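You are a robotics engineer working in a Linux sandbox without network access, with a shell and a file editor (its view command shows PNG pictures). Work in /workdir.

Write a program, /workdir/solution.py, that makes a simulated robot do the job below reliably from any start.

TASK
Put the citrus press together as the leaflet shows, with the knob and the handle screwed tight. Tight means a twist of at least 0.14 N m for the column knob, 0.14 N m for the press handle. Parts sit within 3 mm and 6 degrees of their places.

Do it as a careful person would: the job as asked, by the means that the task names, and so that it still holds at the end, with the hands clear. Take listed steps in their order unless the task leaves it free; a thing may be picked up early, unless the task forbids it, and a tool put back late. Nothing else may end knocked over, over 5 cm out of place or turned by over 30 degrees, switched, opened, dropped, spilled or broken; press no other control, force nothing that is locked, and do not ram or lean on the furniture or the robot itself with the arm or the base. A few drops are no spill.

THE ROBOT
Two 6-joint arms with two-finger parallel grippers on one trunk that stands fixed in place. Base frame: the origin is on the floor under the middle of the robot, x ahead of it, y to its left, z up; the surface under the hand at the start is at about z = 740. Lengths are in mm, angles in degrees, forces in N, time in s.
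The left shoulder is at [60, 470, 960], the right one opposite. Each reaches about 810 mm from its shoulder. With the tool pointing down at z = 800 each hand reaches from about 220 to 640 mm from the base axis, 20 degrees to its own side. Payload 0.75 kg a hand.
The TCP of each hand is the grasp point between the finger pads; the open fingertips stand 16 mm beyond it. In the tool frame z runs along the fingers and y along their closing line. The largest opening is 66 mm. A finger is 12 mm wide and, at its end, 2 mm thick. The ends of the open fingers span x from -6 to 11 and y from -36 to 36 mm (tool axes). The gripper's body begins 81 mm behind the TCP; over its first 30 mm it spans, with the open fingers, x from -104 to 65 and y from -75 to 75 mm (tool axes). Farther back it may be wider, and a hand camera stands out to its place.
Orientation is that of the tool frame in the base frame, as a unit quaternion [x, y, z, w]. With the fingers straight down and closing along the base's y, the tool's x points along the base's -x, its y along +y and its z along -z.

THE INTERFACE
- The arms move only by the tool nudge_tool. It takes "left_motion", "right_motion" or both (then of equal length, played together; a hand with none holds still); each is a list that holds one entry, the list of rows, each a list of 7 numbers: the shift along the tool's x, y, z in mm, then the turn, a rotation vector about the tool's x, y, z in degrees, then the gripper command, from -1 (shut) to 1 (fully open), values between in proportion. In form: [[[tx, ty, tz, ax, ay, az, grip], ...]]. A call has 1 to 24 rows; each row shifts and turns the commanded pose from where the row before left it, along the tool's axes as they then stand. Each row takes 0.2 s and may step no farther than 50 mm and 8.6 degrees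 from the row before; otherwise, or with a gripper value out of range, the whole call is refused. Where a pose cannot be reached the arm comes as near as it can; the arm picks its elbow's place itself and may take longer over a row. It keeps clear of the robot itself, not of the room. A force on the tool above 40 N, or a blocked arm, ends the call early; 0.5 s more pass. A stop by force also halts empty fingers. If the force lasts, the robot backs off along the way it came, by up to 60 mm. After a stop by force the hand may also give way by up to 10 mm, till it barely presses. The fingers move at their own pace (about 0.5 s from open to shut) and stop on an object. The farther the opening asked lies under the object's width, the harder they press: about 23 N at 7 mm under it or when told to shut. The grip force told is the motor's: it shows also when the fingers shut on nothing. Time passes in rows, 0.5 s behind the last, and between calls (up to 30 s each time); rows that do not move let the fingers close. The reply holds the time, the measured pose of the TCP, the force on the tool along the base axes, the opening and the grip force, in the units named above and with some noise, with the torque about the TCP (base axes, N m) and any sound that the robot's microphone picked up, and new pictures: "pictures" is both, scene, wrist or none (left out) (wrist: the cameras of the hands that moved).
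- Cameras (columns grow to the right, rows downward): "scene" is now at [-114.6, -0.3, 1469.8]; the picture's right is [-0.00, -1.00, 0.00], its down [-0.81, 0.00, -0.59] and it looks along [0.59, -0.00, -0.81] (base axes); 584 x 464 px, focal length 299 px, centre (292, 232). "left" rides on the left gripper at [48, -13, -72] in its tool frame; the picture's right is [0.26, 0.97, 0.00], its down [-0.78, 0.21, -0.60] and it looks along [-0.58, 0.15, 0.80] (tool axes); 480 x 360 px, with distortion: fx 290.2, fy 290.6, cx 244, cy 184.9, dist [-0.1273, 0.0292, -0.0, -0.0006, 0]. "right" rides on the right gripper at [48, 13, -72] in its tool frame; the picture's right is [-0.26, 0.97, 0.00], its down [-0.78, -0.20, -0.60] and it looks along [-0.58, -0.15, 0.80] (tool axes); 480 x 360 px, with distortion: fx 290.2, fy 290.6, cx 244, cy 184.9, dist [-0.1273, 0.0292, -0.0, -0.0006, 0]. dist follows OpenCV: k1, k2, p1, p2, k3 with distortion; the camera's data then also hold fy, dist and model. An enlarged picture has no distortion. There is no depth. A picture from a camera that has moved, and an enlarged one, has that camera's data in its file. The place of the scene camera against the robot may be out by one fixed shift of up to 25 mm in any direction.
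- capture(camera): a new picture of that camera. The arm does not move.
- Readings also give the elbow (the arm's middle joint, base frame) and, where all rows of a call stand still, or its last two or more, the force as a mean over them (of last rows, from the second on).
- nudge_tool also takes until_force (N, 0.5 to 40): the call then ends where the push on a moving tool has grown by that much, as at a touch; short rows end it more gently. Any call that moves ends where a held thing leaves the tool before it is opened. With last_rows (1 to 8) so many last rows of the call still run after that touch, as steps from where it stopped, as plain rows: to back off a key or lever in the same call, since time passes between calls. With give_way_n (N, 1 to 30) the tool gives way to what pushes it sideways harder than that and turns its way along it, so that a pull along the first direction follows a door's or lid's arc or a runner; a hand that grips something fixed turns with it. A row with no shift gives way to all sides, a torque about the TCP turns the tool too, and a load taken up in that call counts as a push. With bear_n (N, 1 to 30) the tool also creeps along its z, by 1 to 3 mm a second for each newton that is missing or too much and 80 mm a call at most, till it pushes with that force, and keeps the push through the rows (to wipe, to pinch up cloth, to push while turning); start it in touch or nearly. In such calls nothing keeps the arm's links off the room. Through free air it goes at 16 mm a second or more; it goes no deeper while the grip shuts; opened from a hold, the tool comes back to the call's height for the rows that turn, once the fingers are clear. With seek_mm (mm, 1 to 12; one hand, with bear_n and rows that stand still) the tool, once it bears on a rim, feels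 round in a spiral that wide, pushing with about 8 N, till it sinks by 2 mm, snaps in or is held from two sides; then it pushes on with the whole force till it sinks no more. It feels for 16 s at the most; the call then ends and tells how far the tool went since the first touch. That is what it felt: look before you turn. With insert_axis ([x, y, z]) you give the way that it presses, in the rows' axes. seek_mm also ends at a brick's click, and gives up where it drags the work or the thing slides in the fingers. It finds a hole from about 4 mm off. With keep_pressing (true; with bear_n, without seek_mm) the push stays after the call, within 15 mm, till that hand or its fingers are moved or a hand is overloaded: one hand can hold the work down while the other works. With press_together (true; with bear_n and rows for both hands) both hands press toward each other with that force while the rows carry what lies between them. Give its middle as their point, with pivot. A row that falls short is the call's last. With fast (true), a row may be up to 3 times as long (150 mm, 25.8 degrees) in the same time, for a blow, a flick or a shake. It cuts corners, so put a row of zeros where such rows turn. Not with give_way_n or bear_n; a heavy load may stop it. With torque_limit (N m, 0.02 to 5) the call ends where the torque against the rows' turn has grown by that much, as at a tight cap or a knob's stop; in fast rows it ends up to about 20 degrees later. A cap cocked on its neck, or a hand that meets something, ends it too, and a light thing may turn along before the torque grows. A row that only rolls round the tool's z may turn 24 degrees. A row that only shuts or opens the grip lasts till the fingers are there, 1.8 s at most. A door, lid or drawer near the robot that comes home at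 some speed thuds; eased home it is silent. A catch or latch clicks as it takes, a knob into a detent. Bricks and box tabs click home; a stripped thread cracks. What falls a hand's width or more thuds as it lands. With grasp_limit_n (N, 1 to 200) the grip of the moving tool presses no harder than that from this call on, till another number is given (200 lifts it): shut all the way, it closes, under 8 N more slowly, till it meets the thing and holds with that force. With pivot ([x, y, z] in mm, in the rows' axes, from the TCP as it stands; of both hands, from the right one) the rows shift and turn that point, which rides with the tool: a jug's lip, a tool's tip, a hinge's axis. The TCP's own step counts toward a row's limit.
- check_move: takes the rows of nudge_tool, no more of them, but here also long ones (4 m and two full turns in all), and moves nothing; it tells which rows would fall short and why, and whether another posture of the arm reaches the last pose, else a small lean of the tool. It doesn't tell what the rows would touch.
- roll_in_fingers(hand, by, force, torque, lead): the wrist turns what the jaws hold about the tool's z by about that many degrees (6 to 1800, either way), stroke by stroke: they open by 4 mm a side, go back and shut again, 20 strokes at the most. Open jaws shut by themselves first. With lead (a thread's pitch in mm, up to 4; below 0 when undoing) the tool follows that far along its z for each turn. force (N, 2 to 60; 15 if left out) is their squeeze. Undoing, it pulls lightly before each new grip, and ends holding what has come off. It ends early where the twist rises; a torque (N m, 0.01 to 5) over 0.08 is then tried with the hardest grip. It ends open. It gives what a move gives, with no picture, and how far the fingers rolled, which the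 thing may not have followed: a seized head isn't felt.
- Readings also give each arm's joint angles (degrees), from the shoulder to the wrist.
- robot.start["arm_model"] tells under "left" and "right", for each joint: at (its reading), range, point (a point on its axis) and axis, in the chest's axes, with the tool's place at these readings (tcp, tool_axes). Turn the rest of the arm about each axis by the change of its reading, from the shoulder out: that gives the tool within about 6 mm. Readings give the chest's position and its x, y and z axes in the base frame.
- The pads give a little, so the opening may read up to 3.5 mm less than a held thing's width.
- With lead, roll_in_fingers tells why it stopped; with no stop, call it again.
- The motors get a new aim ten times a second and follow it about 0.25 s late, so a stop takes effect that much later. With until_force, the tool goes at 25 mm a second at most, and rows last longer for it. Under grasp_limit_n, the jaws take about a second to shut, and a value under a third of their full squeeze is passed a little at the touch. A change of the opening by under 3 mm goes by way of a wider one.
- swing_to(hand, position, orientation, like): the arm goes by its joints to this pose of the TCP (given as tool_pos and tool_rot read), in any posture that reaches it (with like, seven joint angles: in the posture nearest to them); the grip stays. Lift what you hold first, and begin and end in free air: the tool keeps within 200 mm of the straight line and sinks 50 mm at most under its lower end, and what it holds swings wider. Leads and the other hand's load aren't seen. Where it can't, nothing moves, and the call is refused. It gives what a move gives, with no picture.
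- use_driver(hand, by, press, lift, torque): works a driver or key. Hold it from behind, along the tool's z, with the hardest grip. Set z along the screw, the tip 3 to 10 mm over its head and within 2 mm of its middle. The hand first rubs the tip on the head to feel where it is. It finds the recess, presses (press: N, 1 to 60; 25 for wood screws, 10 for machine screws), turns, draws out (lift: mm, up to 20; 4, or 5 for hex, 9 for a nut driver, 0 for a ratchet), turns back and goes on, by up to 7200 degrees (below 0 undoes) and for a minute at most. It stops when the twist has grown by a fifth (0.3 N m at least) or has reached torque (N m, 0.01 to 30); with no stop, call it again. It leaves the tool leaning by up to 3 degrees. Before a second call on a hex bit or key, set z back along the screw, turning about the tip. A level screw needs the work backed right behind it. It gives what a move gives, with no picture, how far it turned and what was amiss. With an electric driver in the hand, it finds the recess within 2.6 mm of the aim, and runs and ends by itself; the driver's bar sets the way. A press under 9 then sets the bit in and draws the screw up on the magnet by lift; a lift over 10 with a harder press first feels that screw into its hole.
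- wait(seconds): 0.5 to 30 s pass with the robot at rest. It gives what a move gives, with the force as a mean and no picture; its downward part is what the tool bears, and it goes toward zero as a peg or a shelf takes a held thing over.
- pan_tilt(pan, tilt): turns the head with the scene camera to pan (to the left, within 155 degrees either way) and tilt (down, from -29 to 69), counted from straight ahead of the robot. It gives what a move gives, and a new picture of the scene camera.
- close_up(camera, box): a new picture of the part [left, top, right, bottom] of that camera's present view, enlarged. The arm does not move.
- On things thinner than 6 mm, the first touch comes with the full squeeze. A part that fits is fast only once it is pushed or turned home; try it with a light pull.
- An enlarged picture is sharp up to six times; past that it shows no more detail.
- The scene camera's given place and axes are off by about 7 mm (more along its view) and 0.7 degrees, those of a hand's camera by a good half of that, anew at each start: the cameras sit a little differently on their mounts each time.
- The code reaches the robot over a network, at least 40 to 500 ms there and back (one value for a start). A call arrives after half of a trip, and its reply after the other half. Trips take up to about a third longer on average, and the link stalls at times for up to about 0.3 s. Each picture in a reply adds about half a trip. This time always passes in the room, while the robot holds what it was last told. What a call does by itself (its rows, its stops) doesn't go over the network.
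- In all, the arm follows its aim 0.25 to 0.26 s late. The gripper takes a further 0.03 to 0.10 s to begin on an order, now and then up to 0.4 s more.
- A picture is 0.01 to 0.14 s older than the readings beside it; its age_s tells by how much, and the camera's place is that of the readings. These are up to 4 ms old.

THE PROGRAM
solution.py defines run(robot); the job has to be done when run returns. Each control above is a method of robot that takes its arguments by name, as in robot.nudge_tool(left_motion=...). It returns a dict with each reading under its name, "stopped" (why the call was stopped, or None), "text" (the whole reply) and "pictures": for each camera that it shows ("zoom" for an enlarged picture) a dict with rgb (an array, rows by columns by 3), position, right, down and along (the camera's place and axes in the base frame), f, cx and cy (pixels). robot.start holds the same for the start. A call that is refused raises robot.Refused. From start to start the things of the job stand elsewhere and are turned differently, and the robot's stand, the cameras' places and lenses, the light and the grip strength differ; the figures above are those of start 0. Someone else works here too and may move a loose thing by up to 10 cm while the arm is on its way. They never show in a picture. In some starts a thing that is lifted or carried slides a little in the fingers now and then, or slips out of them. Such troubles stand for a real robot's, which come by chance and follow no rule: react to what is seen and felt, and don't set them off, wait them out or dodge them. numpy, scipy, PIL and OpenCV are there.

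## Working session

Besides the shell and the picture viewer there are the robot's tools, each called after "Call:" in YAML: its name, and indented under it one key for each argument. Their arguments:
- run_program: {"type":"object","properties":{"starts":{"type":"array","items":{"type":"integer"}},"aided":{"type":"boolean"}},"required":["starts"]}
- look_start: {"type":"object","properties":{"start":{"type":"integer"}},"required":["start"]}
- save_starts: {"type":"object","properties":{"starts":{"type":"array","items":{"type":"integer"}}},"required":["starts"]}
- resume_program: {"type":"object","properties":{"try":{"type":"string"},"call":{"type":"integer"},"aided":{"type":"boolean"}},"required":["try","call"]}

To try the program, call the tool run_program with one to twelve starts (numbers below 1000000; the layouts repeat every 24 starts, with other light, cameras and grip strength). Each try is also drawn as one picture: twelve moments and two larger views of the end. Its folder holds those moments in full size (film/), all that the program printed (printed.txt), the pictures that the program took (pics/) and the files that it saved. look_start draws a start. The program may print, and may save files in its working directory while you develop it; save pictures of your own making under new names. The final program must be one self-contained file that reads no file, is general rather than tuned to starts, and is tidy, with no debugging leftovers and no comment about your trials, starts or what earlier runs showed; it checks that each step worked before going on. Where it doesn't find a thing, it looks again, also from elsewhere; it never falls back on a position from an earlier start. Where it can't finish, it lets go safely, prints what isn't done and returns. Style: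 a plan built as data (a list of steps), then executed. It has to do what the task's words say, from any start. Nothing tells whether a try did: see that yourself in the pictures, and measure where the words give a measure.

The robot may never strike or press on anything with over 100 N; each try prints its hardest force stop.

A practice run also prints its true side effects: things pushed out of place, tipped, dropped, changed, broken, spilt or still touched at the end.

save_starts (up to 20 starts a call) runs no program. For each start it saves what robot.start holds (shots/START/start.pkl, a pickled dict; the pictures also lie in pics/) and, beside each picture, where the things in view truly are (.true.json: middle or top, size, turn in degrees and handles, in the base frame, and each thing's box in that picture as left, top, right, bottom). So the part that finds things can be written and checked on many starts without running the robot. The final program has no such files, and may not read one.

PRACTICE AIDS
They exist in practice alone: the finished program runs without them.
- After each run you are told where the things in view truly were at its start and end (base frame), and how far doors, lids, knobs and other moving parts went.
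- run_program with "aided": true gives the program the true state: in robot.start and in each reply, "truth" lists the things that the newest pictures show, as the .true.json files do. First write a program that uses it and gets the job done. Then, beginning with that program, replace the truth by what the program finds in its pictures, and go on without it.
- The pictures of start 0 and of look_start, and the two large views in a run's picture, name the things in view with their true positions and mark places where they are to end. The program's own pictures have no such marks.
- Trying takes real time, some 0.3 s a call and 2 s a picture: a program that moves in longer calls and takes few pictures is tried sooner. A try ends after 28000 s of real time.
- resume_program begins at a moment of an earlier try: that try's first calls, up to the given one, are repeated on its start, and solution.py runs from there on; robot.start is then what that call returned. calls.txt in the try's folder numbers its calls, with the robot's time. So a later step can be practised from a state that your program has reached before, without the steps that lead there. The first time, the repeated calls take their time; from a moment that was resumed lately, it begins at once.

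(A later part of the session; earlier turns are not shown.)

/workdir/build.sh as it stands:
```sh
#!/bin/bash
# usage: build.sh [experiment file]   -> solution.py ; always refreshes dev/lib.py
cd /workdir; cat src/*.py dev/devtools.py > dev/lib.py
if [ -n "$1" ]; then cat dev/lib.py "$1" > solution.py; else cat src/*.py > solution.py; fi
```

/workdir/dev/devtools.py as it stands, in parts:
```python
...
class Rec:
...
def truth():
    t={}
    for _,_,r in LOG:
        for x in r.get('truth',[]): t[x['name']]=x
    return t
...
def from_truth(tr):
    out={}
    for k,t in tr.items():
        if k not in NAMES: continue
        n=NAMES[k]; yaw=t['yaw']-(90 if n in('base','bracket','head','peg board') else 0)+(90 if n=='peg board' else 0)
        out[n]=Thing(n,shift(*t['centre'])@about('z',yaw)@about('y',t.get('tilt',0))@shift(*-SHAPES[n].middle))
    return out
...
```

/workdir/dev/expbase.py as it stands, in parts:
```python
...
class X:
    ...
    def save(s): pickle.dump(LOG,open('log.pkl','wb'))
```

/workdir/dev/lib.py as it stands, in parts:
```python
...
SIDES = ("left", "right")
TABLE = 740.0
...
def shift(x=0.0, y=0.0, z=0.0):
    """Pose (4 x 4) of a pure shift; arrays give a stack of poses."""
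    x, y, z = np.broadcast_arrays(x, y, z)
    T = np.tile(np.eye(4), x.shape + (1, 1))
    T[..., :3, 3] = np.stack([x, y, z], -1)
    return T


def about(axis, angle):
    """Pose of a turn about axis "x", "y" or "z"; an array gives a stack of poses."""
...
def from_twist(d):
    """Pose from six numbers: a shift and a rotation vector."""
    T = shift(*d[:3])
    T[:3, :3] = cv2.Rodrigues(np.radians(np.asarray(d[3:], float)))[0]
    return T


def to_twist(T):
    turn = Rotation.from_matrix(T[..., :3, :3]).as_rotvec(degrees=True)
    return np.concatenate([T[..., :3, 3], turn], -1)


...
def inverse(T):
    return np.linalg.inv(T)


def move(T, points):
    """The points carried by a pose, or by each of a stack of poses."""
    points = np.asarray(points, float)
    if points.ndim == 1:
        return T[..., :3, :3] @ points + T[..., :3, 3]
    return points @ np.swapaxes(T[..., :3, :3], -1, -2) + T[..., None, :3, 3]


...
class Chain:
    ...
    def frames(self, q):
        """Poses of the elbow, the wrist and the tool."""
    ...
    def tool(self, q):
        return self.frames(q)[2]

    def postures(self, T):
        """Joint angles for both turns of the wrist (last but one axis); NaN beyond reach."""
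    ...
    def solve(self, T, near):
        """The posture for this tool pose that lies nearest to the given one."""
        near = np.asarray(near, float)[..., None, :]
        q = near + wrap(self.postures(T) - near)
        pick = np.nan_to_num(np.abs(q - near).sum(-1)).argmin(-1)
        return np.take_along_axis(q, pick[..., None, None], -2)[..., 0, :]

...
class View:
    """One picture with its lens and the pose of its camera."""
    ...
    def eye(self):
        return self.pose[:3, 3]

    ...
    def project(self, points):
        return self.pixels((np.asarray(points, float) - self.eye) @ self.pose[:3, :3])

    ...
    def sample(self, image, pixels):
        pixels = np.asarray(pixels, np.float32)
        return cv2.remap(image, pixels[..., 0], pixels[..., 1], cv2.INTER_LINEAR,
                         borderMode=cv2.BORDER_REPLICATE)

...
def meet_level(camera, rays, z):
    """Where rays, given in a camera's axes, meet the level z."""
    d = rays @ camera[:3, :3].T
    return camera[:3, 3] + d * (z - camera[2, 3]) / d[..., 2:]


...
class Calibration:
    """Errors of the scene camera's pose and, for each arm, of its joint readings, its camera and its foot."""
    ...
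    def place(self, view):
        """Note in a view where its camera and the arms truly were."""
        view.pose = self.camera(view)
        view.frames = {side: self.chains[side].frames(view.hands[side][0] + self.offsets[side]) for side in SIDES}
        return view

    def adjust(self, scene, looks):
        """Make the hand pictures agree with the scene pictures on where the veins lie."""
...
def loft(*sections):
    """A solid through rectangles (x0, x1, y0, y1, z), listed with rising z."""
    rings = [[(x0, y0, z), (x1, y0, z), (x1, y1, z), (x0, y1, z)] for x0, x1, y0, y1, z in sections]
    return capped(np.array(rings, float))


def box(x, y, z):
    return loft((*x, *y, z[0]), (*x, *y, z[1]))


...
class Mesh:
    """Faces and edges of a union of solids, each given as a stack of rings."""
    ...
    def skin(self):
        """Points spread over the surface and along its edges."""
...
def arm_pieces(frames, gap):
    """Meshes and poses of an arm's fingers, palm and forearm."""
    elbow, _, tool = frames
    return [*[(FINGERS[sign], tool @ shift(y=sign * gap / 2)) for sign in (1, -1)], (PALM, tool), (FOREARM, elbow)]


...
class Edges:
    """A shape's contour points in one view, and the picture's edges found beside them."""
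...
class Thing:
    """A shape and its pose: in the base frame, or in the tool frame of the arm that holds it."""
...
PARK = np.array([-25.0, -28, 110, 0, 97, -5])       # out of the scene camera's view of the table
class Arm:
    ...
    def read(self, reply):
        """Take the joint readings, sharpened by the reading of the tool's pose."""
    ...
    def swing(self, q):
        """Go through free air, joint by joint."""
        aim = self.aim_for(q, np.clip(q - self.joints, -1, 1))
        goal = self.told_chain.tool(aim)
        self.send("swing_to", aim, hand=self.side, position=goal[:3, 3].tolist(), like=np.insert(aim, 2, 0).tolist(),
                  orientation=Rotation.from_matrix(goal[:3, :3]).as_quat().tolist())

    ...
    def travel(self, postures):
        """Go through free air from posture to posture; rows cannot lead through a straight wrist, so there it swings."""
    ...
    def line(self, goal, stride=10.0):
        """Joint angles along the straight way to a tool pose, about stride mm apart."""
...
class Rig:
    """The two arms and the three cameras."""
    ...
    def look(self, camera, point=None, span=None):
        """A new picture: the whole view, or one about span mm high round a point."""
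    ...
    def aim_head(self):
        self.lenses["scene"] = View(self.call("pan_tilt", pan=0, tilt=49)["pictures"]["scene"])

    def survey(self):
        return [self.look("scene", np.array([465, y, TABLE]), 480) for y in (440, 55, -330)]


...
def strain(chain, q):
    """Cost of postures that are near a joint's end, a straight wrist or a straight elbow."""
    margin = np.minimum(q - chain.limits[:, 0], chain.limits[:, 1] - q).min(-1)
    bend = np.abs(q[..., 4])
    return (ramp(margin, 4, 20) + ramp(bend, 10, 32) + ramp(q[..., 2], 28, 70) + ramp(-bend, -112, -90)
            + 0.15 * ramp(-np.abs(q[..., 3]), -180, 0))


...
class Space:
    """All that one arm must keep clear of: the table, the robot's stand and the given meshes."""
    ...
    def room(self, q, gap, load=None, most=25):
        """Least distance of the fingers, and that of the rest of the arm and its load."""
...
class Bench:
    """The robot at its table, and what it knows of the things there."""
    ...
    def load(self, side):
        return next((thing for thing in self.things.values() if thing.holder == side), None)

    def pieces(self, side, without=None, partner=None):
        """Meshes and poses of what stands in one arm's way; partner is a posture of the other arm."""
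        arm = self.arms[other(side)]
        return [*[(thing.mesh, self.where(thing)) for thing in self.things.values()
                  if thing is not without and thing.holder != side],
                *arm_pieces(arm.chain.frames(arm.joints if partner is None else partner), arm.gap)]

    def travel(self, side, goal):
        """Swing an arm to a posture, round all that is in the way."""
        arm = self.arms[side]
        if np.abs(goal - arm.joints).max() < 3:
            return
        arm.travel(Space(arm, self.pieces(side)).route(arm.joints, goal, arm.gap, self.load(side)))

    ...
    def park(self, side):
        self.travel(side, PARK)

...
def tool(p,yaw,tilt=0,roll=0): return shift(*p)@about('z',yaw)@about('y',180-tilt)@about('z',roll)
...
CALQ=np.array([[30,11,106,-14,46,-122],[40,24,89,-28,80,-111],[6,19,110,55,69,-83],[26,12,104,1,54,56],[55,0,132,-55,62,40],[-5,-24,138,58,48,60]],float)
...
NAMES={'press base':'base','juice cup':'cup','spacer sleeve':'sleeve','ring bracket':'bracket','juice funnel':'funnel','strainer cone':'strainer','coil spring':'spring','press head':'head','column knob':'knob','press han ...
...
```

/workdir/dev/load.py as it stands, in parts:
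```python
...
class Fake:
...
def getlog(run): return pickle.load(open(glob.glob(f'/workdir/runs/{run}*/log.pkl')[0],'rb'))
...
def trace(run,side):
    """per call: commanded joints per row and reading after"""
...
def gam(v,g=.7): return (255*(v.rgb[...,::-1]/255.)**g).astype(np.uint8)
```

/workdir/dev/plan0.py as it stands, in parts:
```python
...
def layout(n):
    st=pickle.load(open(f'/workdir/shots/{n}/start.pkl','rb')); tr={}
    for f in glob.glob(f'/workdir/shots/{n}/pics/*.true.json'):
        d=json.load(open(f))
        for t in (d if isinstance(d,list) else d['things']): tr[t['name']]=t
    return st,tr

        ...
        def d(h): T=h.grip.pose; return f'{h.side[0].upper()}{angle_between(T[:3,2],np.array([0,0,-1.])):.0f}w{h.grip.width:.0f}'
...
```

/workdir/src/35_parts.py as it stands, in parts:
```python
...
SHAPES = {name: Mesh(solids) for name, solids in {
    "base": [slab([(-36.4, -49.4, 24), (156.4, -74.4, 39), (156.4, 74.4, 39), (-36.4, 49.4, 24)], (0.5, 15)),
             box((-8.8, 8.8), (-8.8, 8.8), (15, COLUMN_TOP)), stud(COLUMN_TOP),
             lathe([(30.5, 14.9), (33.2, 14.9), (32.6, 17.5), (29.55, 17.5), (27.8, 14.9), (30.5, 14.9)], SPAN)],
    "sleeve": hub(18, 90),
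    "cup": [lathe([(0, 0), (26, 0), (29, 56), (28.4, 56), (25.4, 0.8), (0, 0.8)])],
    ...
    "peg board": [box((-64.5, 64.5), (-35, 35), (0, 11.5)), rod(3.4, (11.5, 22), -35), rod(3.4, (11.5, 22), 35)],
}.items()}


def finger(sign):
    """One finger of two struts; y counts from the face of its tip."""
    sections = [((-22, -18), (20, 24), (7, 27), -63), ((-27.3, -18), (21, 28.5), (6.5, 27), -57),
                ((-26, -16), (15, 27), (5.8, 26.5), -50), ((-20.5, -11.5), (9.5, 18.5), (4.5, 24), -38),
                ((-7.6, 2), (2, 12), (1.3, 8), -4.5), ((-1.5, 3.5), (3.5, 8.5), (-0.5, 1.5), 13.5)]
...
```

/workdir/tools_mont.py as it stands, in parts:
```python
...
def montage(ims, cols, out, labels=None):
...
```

View /workdir/tmp/a.png

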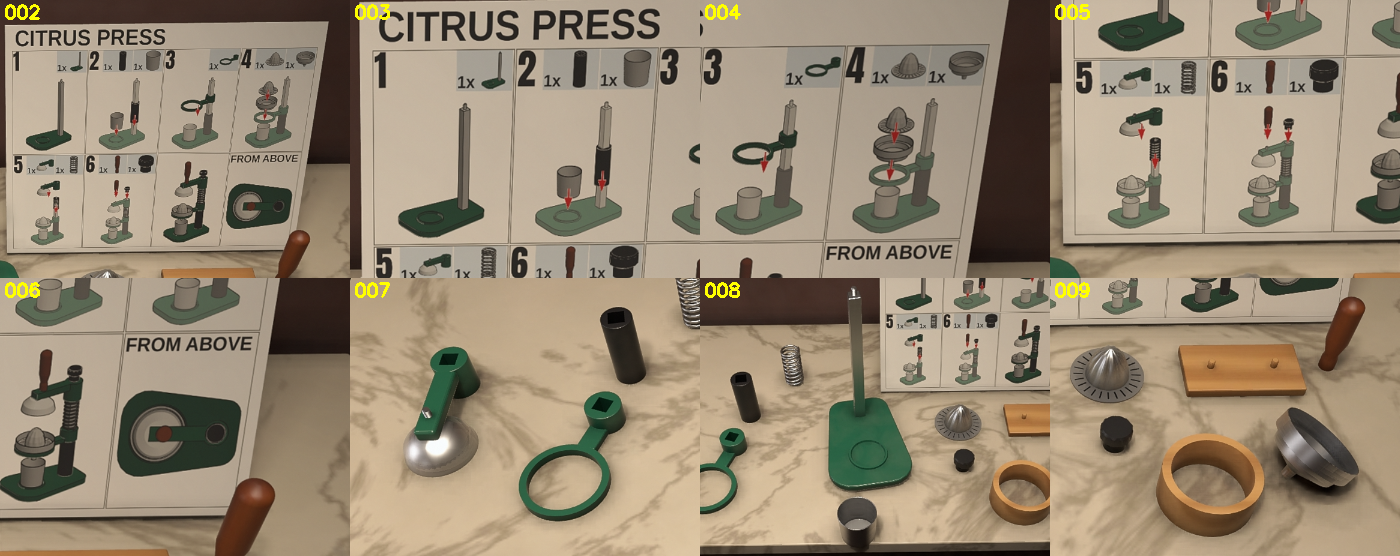

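```bash
cd /workdir/dev; cat > t21.py <<'E'
from plan0 import *
st,tr=layout(0); rig=Rig(Fake(st))
for s in SIDES:
    c=rig.arms[s].chain
    for q in [PARK,*CALQ]:
        fr=c.frames(q); P=np.concatenate([move(p,m.skin) for m,p in arm_pieces(fr,66)]); cam=fr[2]@rig.calibration.mounts[s]
        print(s,q,fr[2][:3,3].round(0),'minz',P[:,2].min().round(0),'lowbox',P[P[:,2]<1030][:,:2].min(0,initial=999).round(0),P[P[:,2]<1030][:,:2].max(0,initial=-999).round(0),'looks',meet_level(cam,np.array([0,0,1.]),740)[:2].round(0))
for n in range(24):
    st,tr=layout(n); t=tr.get('leaflet'); print(n,t and (t['centre'],t['yaw'],t['size']),[k for k in tr if k not in NAMES and k!='leaflet'], np.round(st['pictures']['scene']['position']),st['left_tool_pos'])
E
python3 t21.py; grep -n "posture\|CAL\|for " exp4.py exp5.py | head -30
```

```text
left [-25. -28. 110.   0.  97.  -5.] [ 252.  560. 1095.] minz 1081.0 lowbox [999. 999.] [-999. -999.] looks [481. 718.]
left [  30.   11.  106.  -14.   46. -122.] [461. 278. 920.] minz 903.0 lowbox [310. 201.] [501. 355.] looks [423. 210.]
left [  40.   24.   89.  -28.   80. -111.] [438. 273. 919.] minz 894.0 lowbox [305. 158.] [496. 311.] looks [372. 288.]
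left [  6.  19. 110.  55.  69. -83.] [417. 279. 907.] minz 877.0 lowbox [356. 259.] [510. 466.] looks [ 641. -317.]
left [ 26.  12. 104.   1.  54.  56.] [441. 281. 913.] minz 894.0 lowbox [358. 214.] [528. 365.] looks [565. 364.]
left [ 55.   0. 132. -55.  62.  40.] [341. 320. 921.] minz 887.0 lowbox [202. 170.] [368. 353.] looks [774. 297.]
left [ -5. -24. 138.  58.  48.  60.] [ 366.  370. 1010.] minz 987.0 lowbox [258. 346.] [403. 536.] looks [450. 349.]
right [-25. -28. 110.   0.  97.  -5.] [ 252. -560. 1095.] minz 1081.0 lowbox [999. 999.] [-999. -999.] looks [ 480. -717.]
right [  30.   11.  106.  -14.   46. -122.] [ 461. -278.  920.] minz 902.0 lowbox [ 310. -355.] [ 501. -201.] looks [ 424. -211.]
right [  40.   24.   89.  -28.   80. -111.] [ 439. -273.  919.] minz 895.0 lowbox [ 305. -309.] [ 496. -158.] looks [ 372. -288.]
right [  6.  19. 110.  55.  69. -83.] [ 417. -279.  907.] minz 876.0 lowbox [ 356. -466.] [ 511. -258.] looks [640. 318.]
right [ 26.  12. 104.   1.  54.  56.] [ 441. -281.  913.] minz 894.0 lowbox [ 358. -365.] [ 525. -214.] looks [ 565. -363.]
right [ 55.   0. 132. -55.  62.  40.] [ 342. -320.  921.] minz 887.0 lowbox [ 201. -353.] [ 367. -170.] looks [ 771. -297.]
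right [ -5. -24. 138.  58.  48.  60.] [ 366. -370. 1010.] minz 987.0 lowbox [ 262. -536.] [ 403. -346.] looks [ 451. -348.]
0 None [] [-115.   -0. 1470.] [260.7, 126.6, 1090.3]
1 ([676.0, -323.0, 873.0], -89.0, [420.0, 193.0, 265.0]) [] [-110.   -5. 1476.] [346.3, 71.2, 979.3]
2 ([674.0, -312.0, 873.0], -91.0, [420.0, 193.0, 265.0]) [] [-114.  -13. 1472.] [347.8, 65.9, 1013.3]
3 ([671.0, -223.0, 873.0], -87.0, [420.0, 193.0, 265.0]) [] [-104.   14. 1485.] [339.2, 101.1, 1026.0]
4 None ['blue glass cloth', 'red napkin'] [ -97.    2. 1495.] [348.5, 688.0, 975.1]
5 ([654.0, -181.0, 873.0], -89.0, [420.0, 193.0, 265.0]) [] [-108.   36. 1486.] [383.3, 314.2, 1104.6]
6 None [] [-111.   -6. 1474.] [344.8, 83.0, 1040.9]
7 ([685.0, -212.0, 873.0], -90.0, [420.0, 193.0, 265.0]) [] [-110.    4. 1475.] [382.9, 168.7, 980.0]
8 ([684.0, -176.0, 873.0], -90.0, [420.0, 193.0, 265.0]) [] [-118.   21. 1469.] [332.2, 123.9, 981.6]
9 ([681.0, -148.0, 873.0], -89.0, [420.0, 193.0, 265.0]) [] [-107.    4. 1479.] [308.2, 174.1, 1087.8]
10 ([606.0, -197.0, 873.0], -87.0, [420.0, 193.0, 265.0]) [] [-104.   15. 1484.] [361.7, 209.9, 1027.2]
11 ([688.0, -173.0, 873.0], -90.0, [420.0, 193.0, 265.0]) [] [-103.   28. 1490.] [338.7, 101.4, 979.9]
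12 ([657.0, -102.0, 873.0], -90.0, [420.0, 193.0, 265.0]) [] [-116.   -4. 1469.] [332.3, 123.9, 1045.0]
13 ([677.0, -240.0, 873.0], -90.0, [420.0, 193.0, 265.0]) [] [-112.   -9. 1473.] [288.2, 36.1, 1043.4]
14 ([676.0, -174.0, 873.0], -87.0, [420.0, 193.0, 265.0]) [] [-112.   26. 1477.] [303.5, 183.9, 1085.7]
15 ([663.0, -244.0, 873.0], -85.0, [420.0, 193.0, 265.0]) ['blue glass cloth', 'red napkin'] [-106.   27. 1485.] [328.2, 715.0, 1021.8]
16 ([771.0, -175.0, 873.0], -93.0, [420.0, 193.0, 265.0]) [] [-110.    8. 1476.] [346.6, 71.9, 1009.8]
17 None [] [-108.    7. 1478.] [339.0, 102.3, 1030.9]
18 ([651.0, -173.0, 873.0], -88.0, [420.0, 193.0, 265.0]) [] [-115.   24. 1473.] [360.9, 302.2, 1018.0]
19 ([627.0, -240.0, 873.0], -90.0, [420.0, 193.0, 265.0]) [] [-120.   13. 1465.] [329.4, 128.9, 1009.5]
20 ([676.0, -257.0, 873.0], -90.0, [420.0, 193.0, 265.0]) [] [-117.    8. 1468.] [391.4, 146.4, 979.6]
21 ([677.0, -190.0, 873.0], -90.0, [420.0, 193.0, 265.0]) [] [-100.   11. 1490.] [288.0, 36.9, 1055.4]
22 None [] [ -99.  -10. 1492.] [306.1, 178.4, 1066.1]
23 ([725.0, -301.0, 873.0], -90.0, [420.0, 193.0, 265.0]) [] [-110.  -14. 1476.] [349.3, 60.5, 1017.5]
exp4.py:6:    for roll in (0,90,180,-90,45,-45):
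exp4.py:8:        try: L.swing(posture(L,T))
exp4.py:12:    L.swing(posture(L,tool((400,200,1050),-40,60)))
exp4.py:16:        q=posture(arm,T); print('peek',T[:3,3],q); arm.swing(q)
exp4.py:17:        for s in spans: rig.look(arm.side,np.array(point),s)
exp4.py:19:    L.swing(posture(L,tool((400,200,1050),-40,60)))
exp4.py:21:    L.swing(posture(L,tool((400,260,1000),-40,0)))
exp4.py:23:    s=tr['coil spring']['centre']; L.swing(posture(L,tool((560,230,1000),-30,40))); peek(L,np.array([s[0],s[1],780]),-30,70,220,(100,),180)
exp4.py:25:    T=tool((500,200,1000),-35,60); L.swing(posture(L,T))
exp4.py:28:    for d in [(0,0,0),(0,0,0),(0,0,-30),(0,0,-30),(0,0,-60),(2,0,0),(-1,0,0),(0,1,0),(0,0,1),(0,0,-1),(.5,.5,0),(0,0,100),(20,0,0),(-20,0,0)]:
exp4.py:34:    for yaw in (hd,hd+90):
exp4.py:36:        try: q=posture(L,G); print('grasp',yaw,q); break
exp4.py:38:    P=G@shift(z=-50); L.swing(posture(L,shift(z=100)@P)); L.reach(P,20); rig.look('left'); L.reach(G); L.fingers(0); print('gap',L.gap); rig.look('scene',move(B,[50,0,60]),300)
exp4.py:40:    for dz in (5,10,20,30,45):
exp4.py:44:    for d in (10,20,40,70,100):
exp5.py:14:    for n in b.things:
exp5.py:18:    spaces={s:Space(b.arms[s],b.pieces(s,th)) for s in SIDES}
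exp5.py:20:    print(h.side,c,h.postures[[0,4,-1]],h2.postures[[0,4,-1]])
exp5.py:21:    b.travel(h.side,h.postures[0]); arm.fingers(h.grip.opening)
exp5.py:26:    b.travel(h.side,h2.postures[-1])
exp5.py:29:    sweep=[p for q in h2.postures for p in arm_pieces(arm.chain.frames(q),50)]
exp5.py:38:    for k in range(4): print('servo',goto(b,th,at(259)))
exp5.py:43:        for hh in (200,120,40,13): print(hh,goto(b,th,at(hh),10,False))
```

```bash
cd /workdir/dev; for r in ../runs/*/cal.npy; do python3 -c "
import numpy as np,sys; np.set_printoptions(precision=1,suppress=True,linewidth=200); e=np.load('$r'); print('$r'[8:20],e[:6],e[6:12],e[23:29])"; done; cat > t22.py <<'E'
from plan0 import *
st,tr=layout(0); rig=Rig(Fake(st)); cal=rig.calibration; c=rig.arms['left'].chain
rng=np.random.default_rng(1)
def jac(q,camera):
    def f(e):
        T=shift(*np.zeros(3)); root=cal.told_chains['left'].root
        T=root@from_twist([*e[12:],0])@inverse(root)@cal.told_chains['left'].tool(q+e[:6])
        return T@cal.told_mounts['left']@from_twist(e[6:12]) if camera else T
    T0=f(np.zeros(17)); return np.array([to_twist(inverse(T0)@f(d)) for d in .01*np.eye(17)]).T/.01
px=np.array([(x,y,1) for x in np.linspace(-.7,.7,7) for y in np.linspace(-.55,.15,5)])
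C=[]
while len(C)<700:
    q=rng.uniform([-15,-35,45,-120,-95,-150],[70,55,145,120,105,150])
    if strain(c,q)>.35: continue
    fr=c.frames(q); cam=fr[2]@cal.mounts['left']; d=px@cam[:3,:3].T; g=meet_level(cam,px,740); dist=np.linalg.norm(g-cam[:3,3],axis=1)
    ok=(d[:,2]<0)&(g[:,0]>290)&(g[:,0]<690)&(g[:,1]<500)&(g[:,1]>-50)&(dist<min(550,3*(cam[2,3]-740)))
    if ok.mean()<.55: continue
    P=np.concatenate([move(p,m.skin[::3]) for m,p in arm_pieces(fr,66)]); low=P[P[:,2]<1045]
    if P[:,2].min()<880 or (len(low) and (((low[:,0]>410)&(low[:,1]<190)).any() or low[:,0].max()>520 or low[:,0].min()<200)) or P[:,1].min()<60: continue
    s=dist[ok].mean()/250; W=np.diag(1/np.array([.6*s]*3+[.17]*3))*ok.mean()**.5; J=W@jac(q,True); C.append((q,J.T@J))
work=[]
while len(work)<150:
    T=tool((rng.uniform(330,620),rng.uniform(-50,400),rng.choice([780,800,900,1030])),rng.uniform(-180,180),rng.uniform(0,90),rng.choice([0,180]))
    for q in c.postures(T):
        if strain(c,q)<.6: work.append(np.diag([1,1,1,1,1,1.])@jac(q,False)); work.append(np.diag([1,1,1,2,2,2.])@jac(q,True)*.5)
A=sum(J.T@J for J in work)/len(work)*2; P0=np.diag(1/Calibration.SPREAD[6:23]**2)
def crit(H): return np.sqrt(np.trace(np.linalg.solve(H,A)))
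W=np.diag(1/np.array([.6]*3+[.17]*3))*.8
print('old',crit(P0+sum((W@jac(q,True)).T@(W@jac(q,True)) for q in CALQ)))
for n in (6,8,10):
    S=list(rng.choice(len(C),n))
    for it in range(4*n):
        H=P0+sum(C[i][1] for k,i in enumerate(S) if k!=it%n); S[it%n]=int(np.argmin([crit(H+x[1]) for x in C]))
    print(n,crit(P0+sum(C[i][1] for i in S)))
    if n>6:
      for i in sorted(S,key=lambda i:(C[i][0][4]<0,C[i][0][5])): print(C[i][0].round(0).astype(int).tolist(),c.tool(C[i][0])[:3,3].round(0),meet_level(c.tool(C[i][0])@cal.mounts['left'],np.array([0,-.2,1]),740)[:2].round(0))
E
time python3 t22.py
```

```text
007_start0/c [ 0.7 11.2 -8.7  0.8 -0.   0.5] [-0.2  0.5  0.6  0.  -1.  -3.3] [-1.   0.   0.2  3.  -0.9 -1.4]
old 1.4334894118565362
6 1.3762149440010898
8 1.2177610534207952
[16, 20, 95, 0, 82, -81] [416. 366. 903.] [376. 320.]
[53, 23, 98, -31, 87, -81] [350. 252. 908.] [343. 320.]
[40, -6, 138, -52, 58, 5] [343. 407. 914.] [501. 446.]
[52, 5, 120, 8, 22, 72] [326. 115. 914.] [446.  73.]
[-11, 16, 114, 56, 73, 101] [429. 382. 920.] [348. 214.]
[-11, 16, 114, 56, 73, 101] [429. 382. 920.] [348. 214.]
[-8, 0, 140, -109, -50, -148] [378. 370. 903.] [425. 293.]
[44, 10, 121, 103, -33, 11] [457. 235. 918.] [640. 337.]
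10 1.0981152941758219
[16, 20, 95, 0, 82, -81] [416. 366. 903.] [376. 320.]
[53, 23, 98, -31, 87, -81] [350. 252. 908.] [343. 320.]
[53, 23, 98, -31, 87, -81] [350. 252. 908.] [343. 320.]
[13, -13, 141, 32, 34, -19] [342. 343. 909.] [490. 277.]
[50, 2, 120, -18, 62, 52] [305. 266. 906.] [410. 315.]
[-13, 16, 111, 51, 70, 86] [446. 410. 917.] [406. 299.]
[-11, 16, 114, 56, 73, 101] [429. 382. 920.] [348. 214.]
[56, 7, 116, -36, 21, 122] [355. 103. 933.] [554.  85.]
[-10, -4, 141, -104, -32, -74] [415. 426. 906.] [461. 320.]
[57, 6, 121, 118, -53, 93] [388. 226. 944.] [490. 249.]
real	1m19.881s
user	1m19.866s
sys	0m0.120s
```

```bash
cd /workdir/dev; cat > t23.py <<'E'
from plan0 import *
ims=[]
m=Mesh([loft((-96,96,-210,210,0),(-2,2,-210,210,265))],10)
for run in ('005_start25','005_start34'):
    cal,scene,looks,tr=load(run); t=tr['leaflet']; print(t,cal.errors[:6])
    pose=shift(*t['centre'][:2],740)@about('z',t['yaw']+90)
    for v in scene[1:3]:
        e=Edges(v,v.pose,m,pose,[],3,400); im=gam(v)
        for p in e.pixels: cv2.circle(im,tuple(np.round(p).astype(int).tolist()),1,(0,0,255),-1)
        ims.append(im)
montage(ims,2,'../tmp/a.png')
E
time python3 t23.py
```

```text
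005_start25 {'left': 6, 'right': 6} 7.6 s
{'name': 'leaflet', 'centre': [676.0, -323.0, 873.0], 'size': [420.0, 193.0, 265.0], 'yaw': -89.0, 'tilt': 0, 'foot_top_z': [740.0, 1005.0]} [-8.8  -7.2  23.07 -0.14  0.27  0.51]
005_start34 {'left': 6, 'right': 6} 8.2 s
{'name': 'leaflet', 'centre': [606.0, -197.0, 873.0], 'size': [420.0, 193.0, 265.0], 'yaw': -87.0, 'tilt': 0, 'foot_top_z': [740.0, 1005.0]} [21.8  -5.04 13.33  0.3   0.32 -0.3 ]
real	0m17.929s
user	0m18.086s
sys	0m2.028s
```

View /workdir/tmp/a.png

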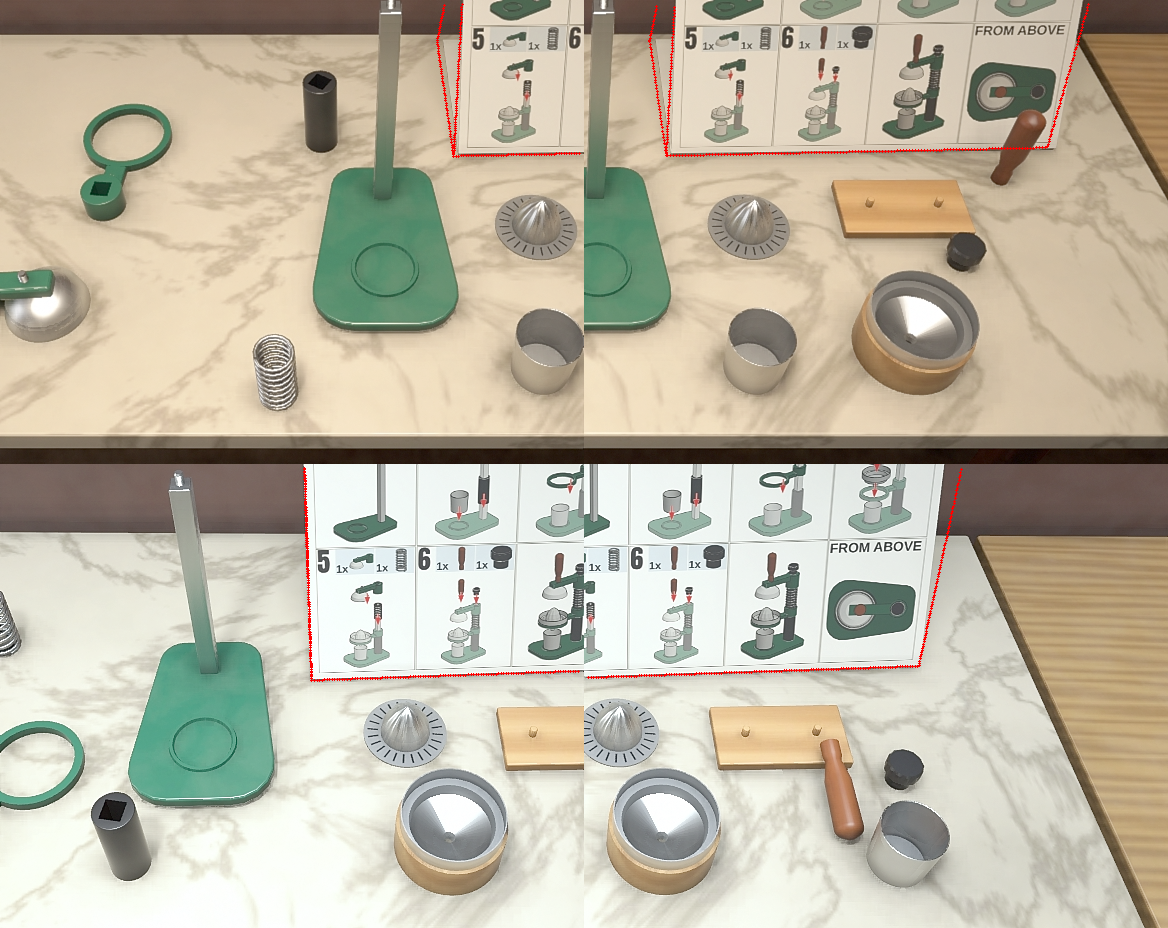

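```bash
cd /workdir/dev; cat > t23.py <<'E'
from plan0 import *
import json
cal,scene,looks,tr=load('005_start34'); t=tr['leaflet']
L=getlog('005_start34'); full=[View(r['pictures']['scene']) for n,k,r in L if n=='pan_tilt'][-1]; full.hands=scene[0].hands; cal.place(full)
ims=[]
for v in (full,scene[2]):
  for lean in (22,27):
    pose=shift(*t['centre'][:2],740)@about('z',t['yaw']+90)@shift(-95,0,0)@about('y',lean)
    u,w=np.meshgrid(np.arange(240,-240,-.8),np.arange(330,-20,-.8))
    im=v.sample(gam(v,1.3),v.project(move(pose,np.stack([0*u,u,w],-1))))
    for a in range(-210,211,105): cv2.line(im,(int((240-a)/.8),0),(int((240-a)/.8),500),(0,0,255),1)
    for a in range(0,301,50): cv2.line(im,(0,int((330-a)/.8)),(30,int((330-a)/.8)),(0,0,255),1)
    ims.append(im)
montage(ims,2,'../tmp/a.png')
E
time python3 t23.py
```

```text
real	0m1.711s
user	0m1.529s
sys	0m0.368s
```

View /workdir/tmp/a.png

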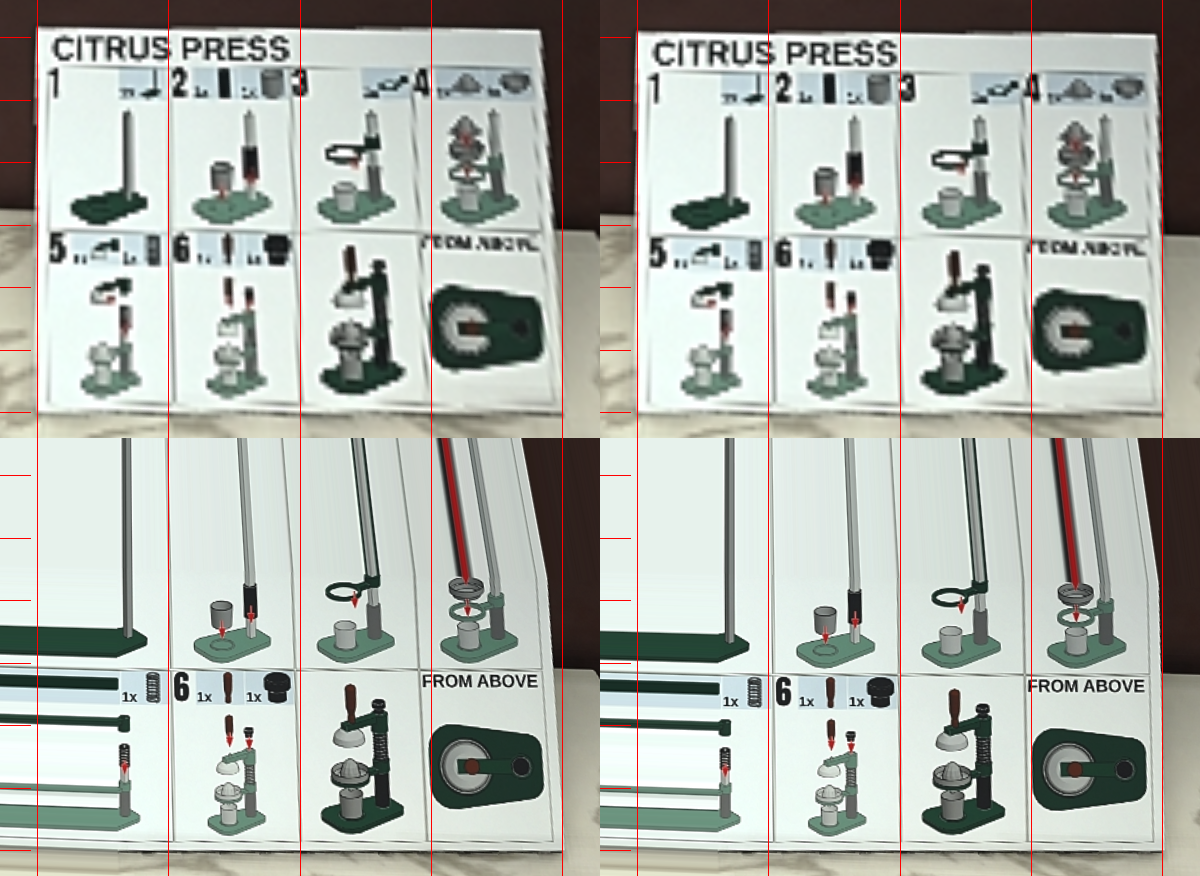

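```bash
cd /workdir; python3 - <<'E'
import re
s=open('src/35_parts.py').read()
s=s.replace('''}.items()}


def finger''','''}.items()}
SHAPES["leaflet"] = Mesh([move(about("y", 29), solid) for solid in (
    box((0, 2), (-210, 210), (0, 302)),
    *[box((-0.1, 1), (y, y + 100), (z, z + 132.5)) for y in np.arange(-201, 101, 100.6) for z in (7, 140)])], 7)


def finger''')
open('src/35_parts.py','w').write(s)
s=open('dev/devtools.py').read()
s=s.replace("""        if k not in NAMES: continue
        n=NAMES[k]; yaw""","""        if k=='leaflet': out[k]=Thing(k,shift(*t['centre'][:2],TABLE)@about('z',t['yaw']+90)@shift(-95))
        if k not in NAMES: continue
        n=NAMES[k]; yaw""")
open('dev/devtools.py','w').write(s)
E
cat > dev/exp11.py <<'E'
CAL9=np.array([[13,-13,141,32,34,-19],[16,20,95,0,82,-81],[53,23,98,-31,87,-81],[40,-6,138,-52,58,5],[50,2,120,-18,62,52],[52,5,120,8,22,72],[-11,16,114,56,73,101],[44,10,121,103,-33,11],[-8,0,140,-109,-50,-148]],float)
@guarded
def run(robot):
    rig=Rig(Rec(robot)); b=Bench(rig)
    for a in rig.arms.values(): a.swing(PARK)
    rig.aim_head(); scene=rig.survey(); looks=[]
    b.things=from_truth(truth()); SHAPES['clutter']=Mesh([box((200,800),(-600,600),(0,105))],14); b.things['c']=Thing('clutter',shift(z=TABLE))
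    for h,a in rig.arms.items():
        for q in CAL9:
            r=min(Space(a,b.pieces(h)).room(q,66,most=40))
            if r<30: print('skip',q,r); continue
            b.travel(h,q); looks.append(rig.look(h))
        b.park(h)
    t=time.time(); print(rig.calibration.adjust(scene,looks),round(time.time()-t)); np.save('cal.npy',rig.calibration.errors)
E
./build.sh dev/exp11.py
```

```text
(no output)
```

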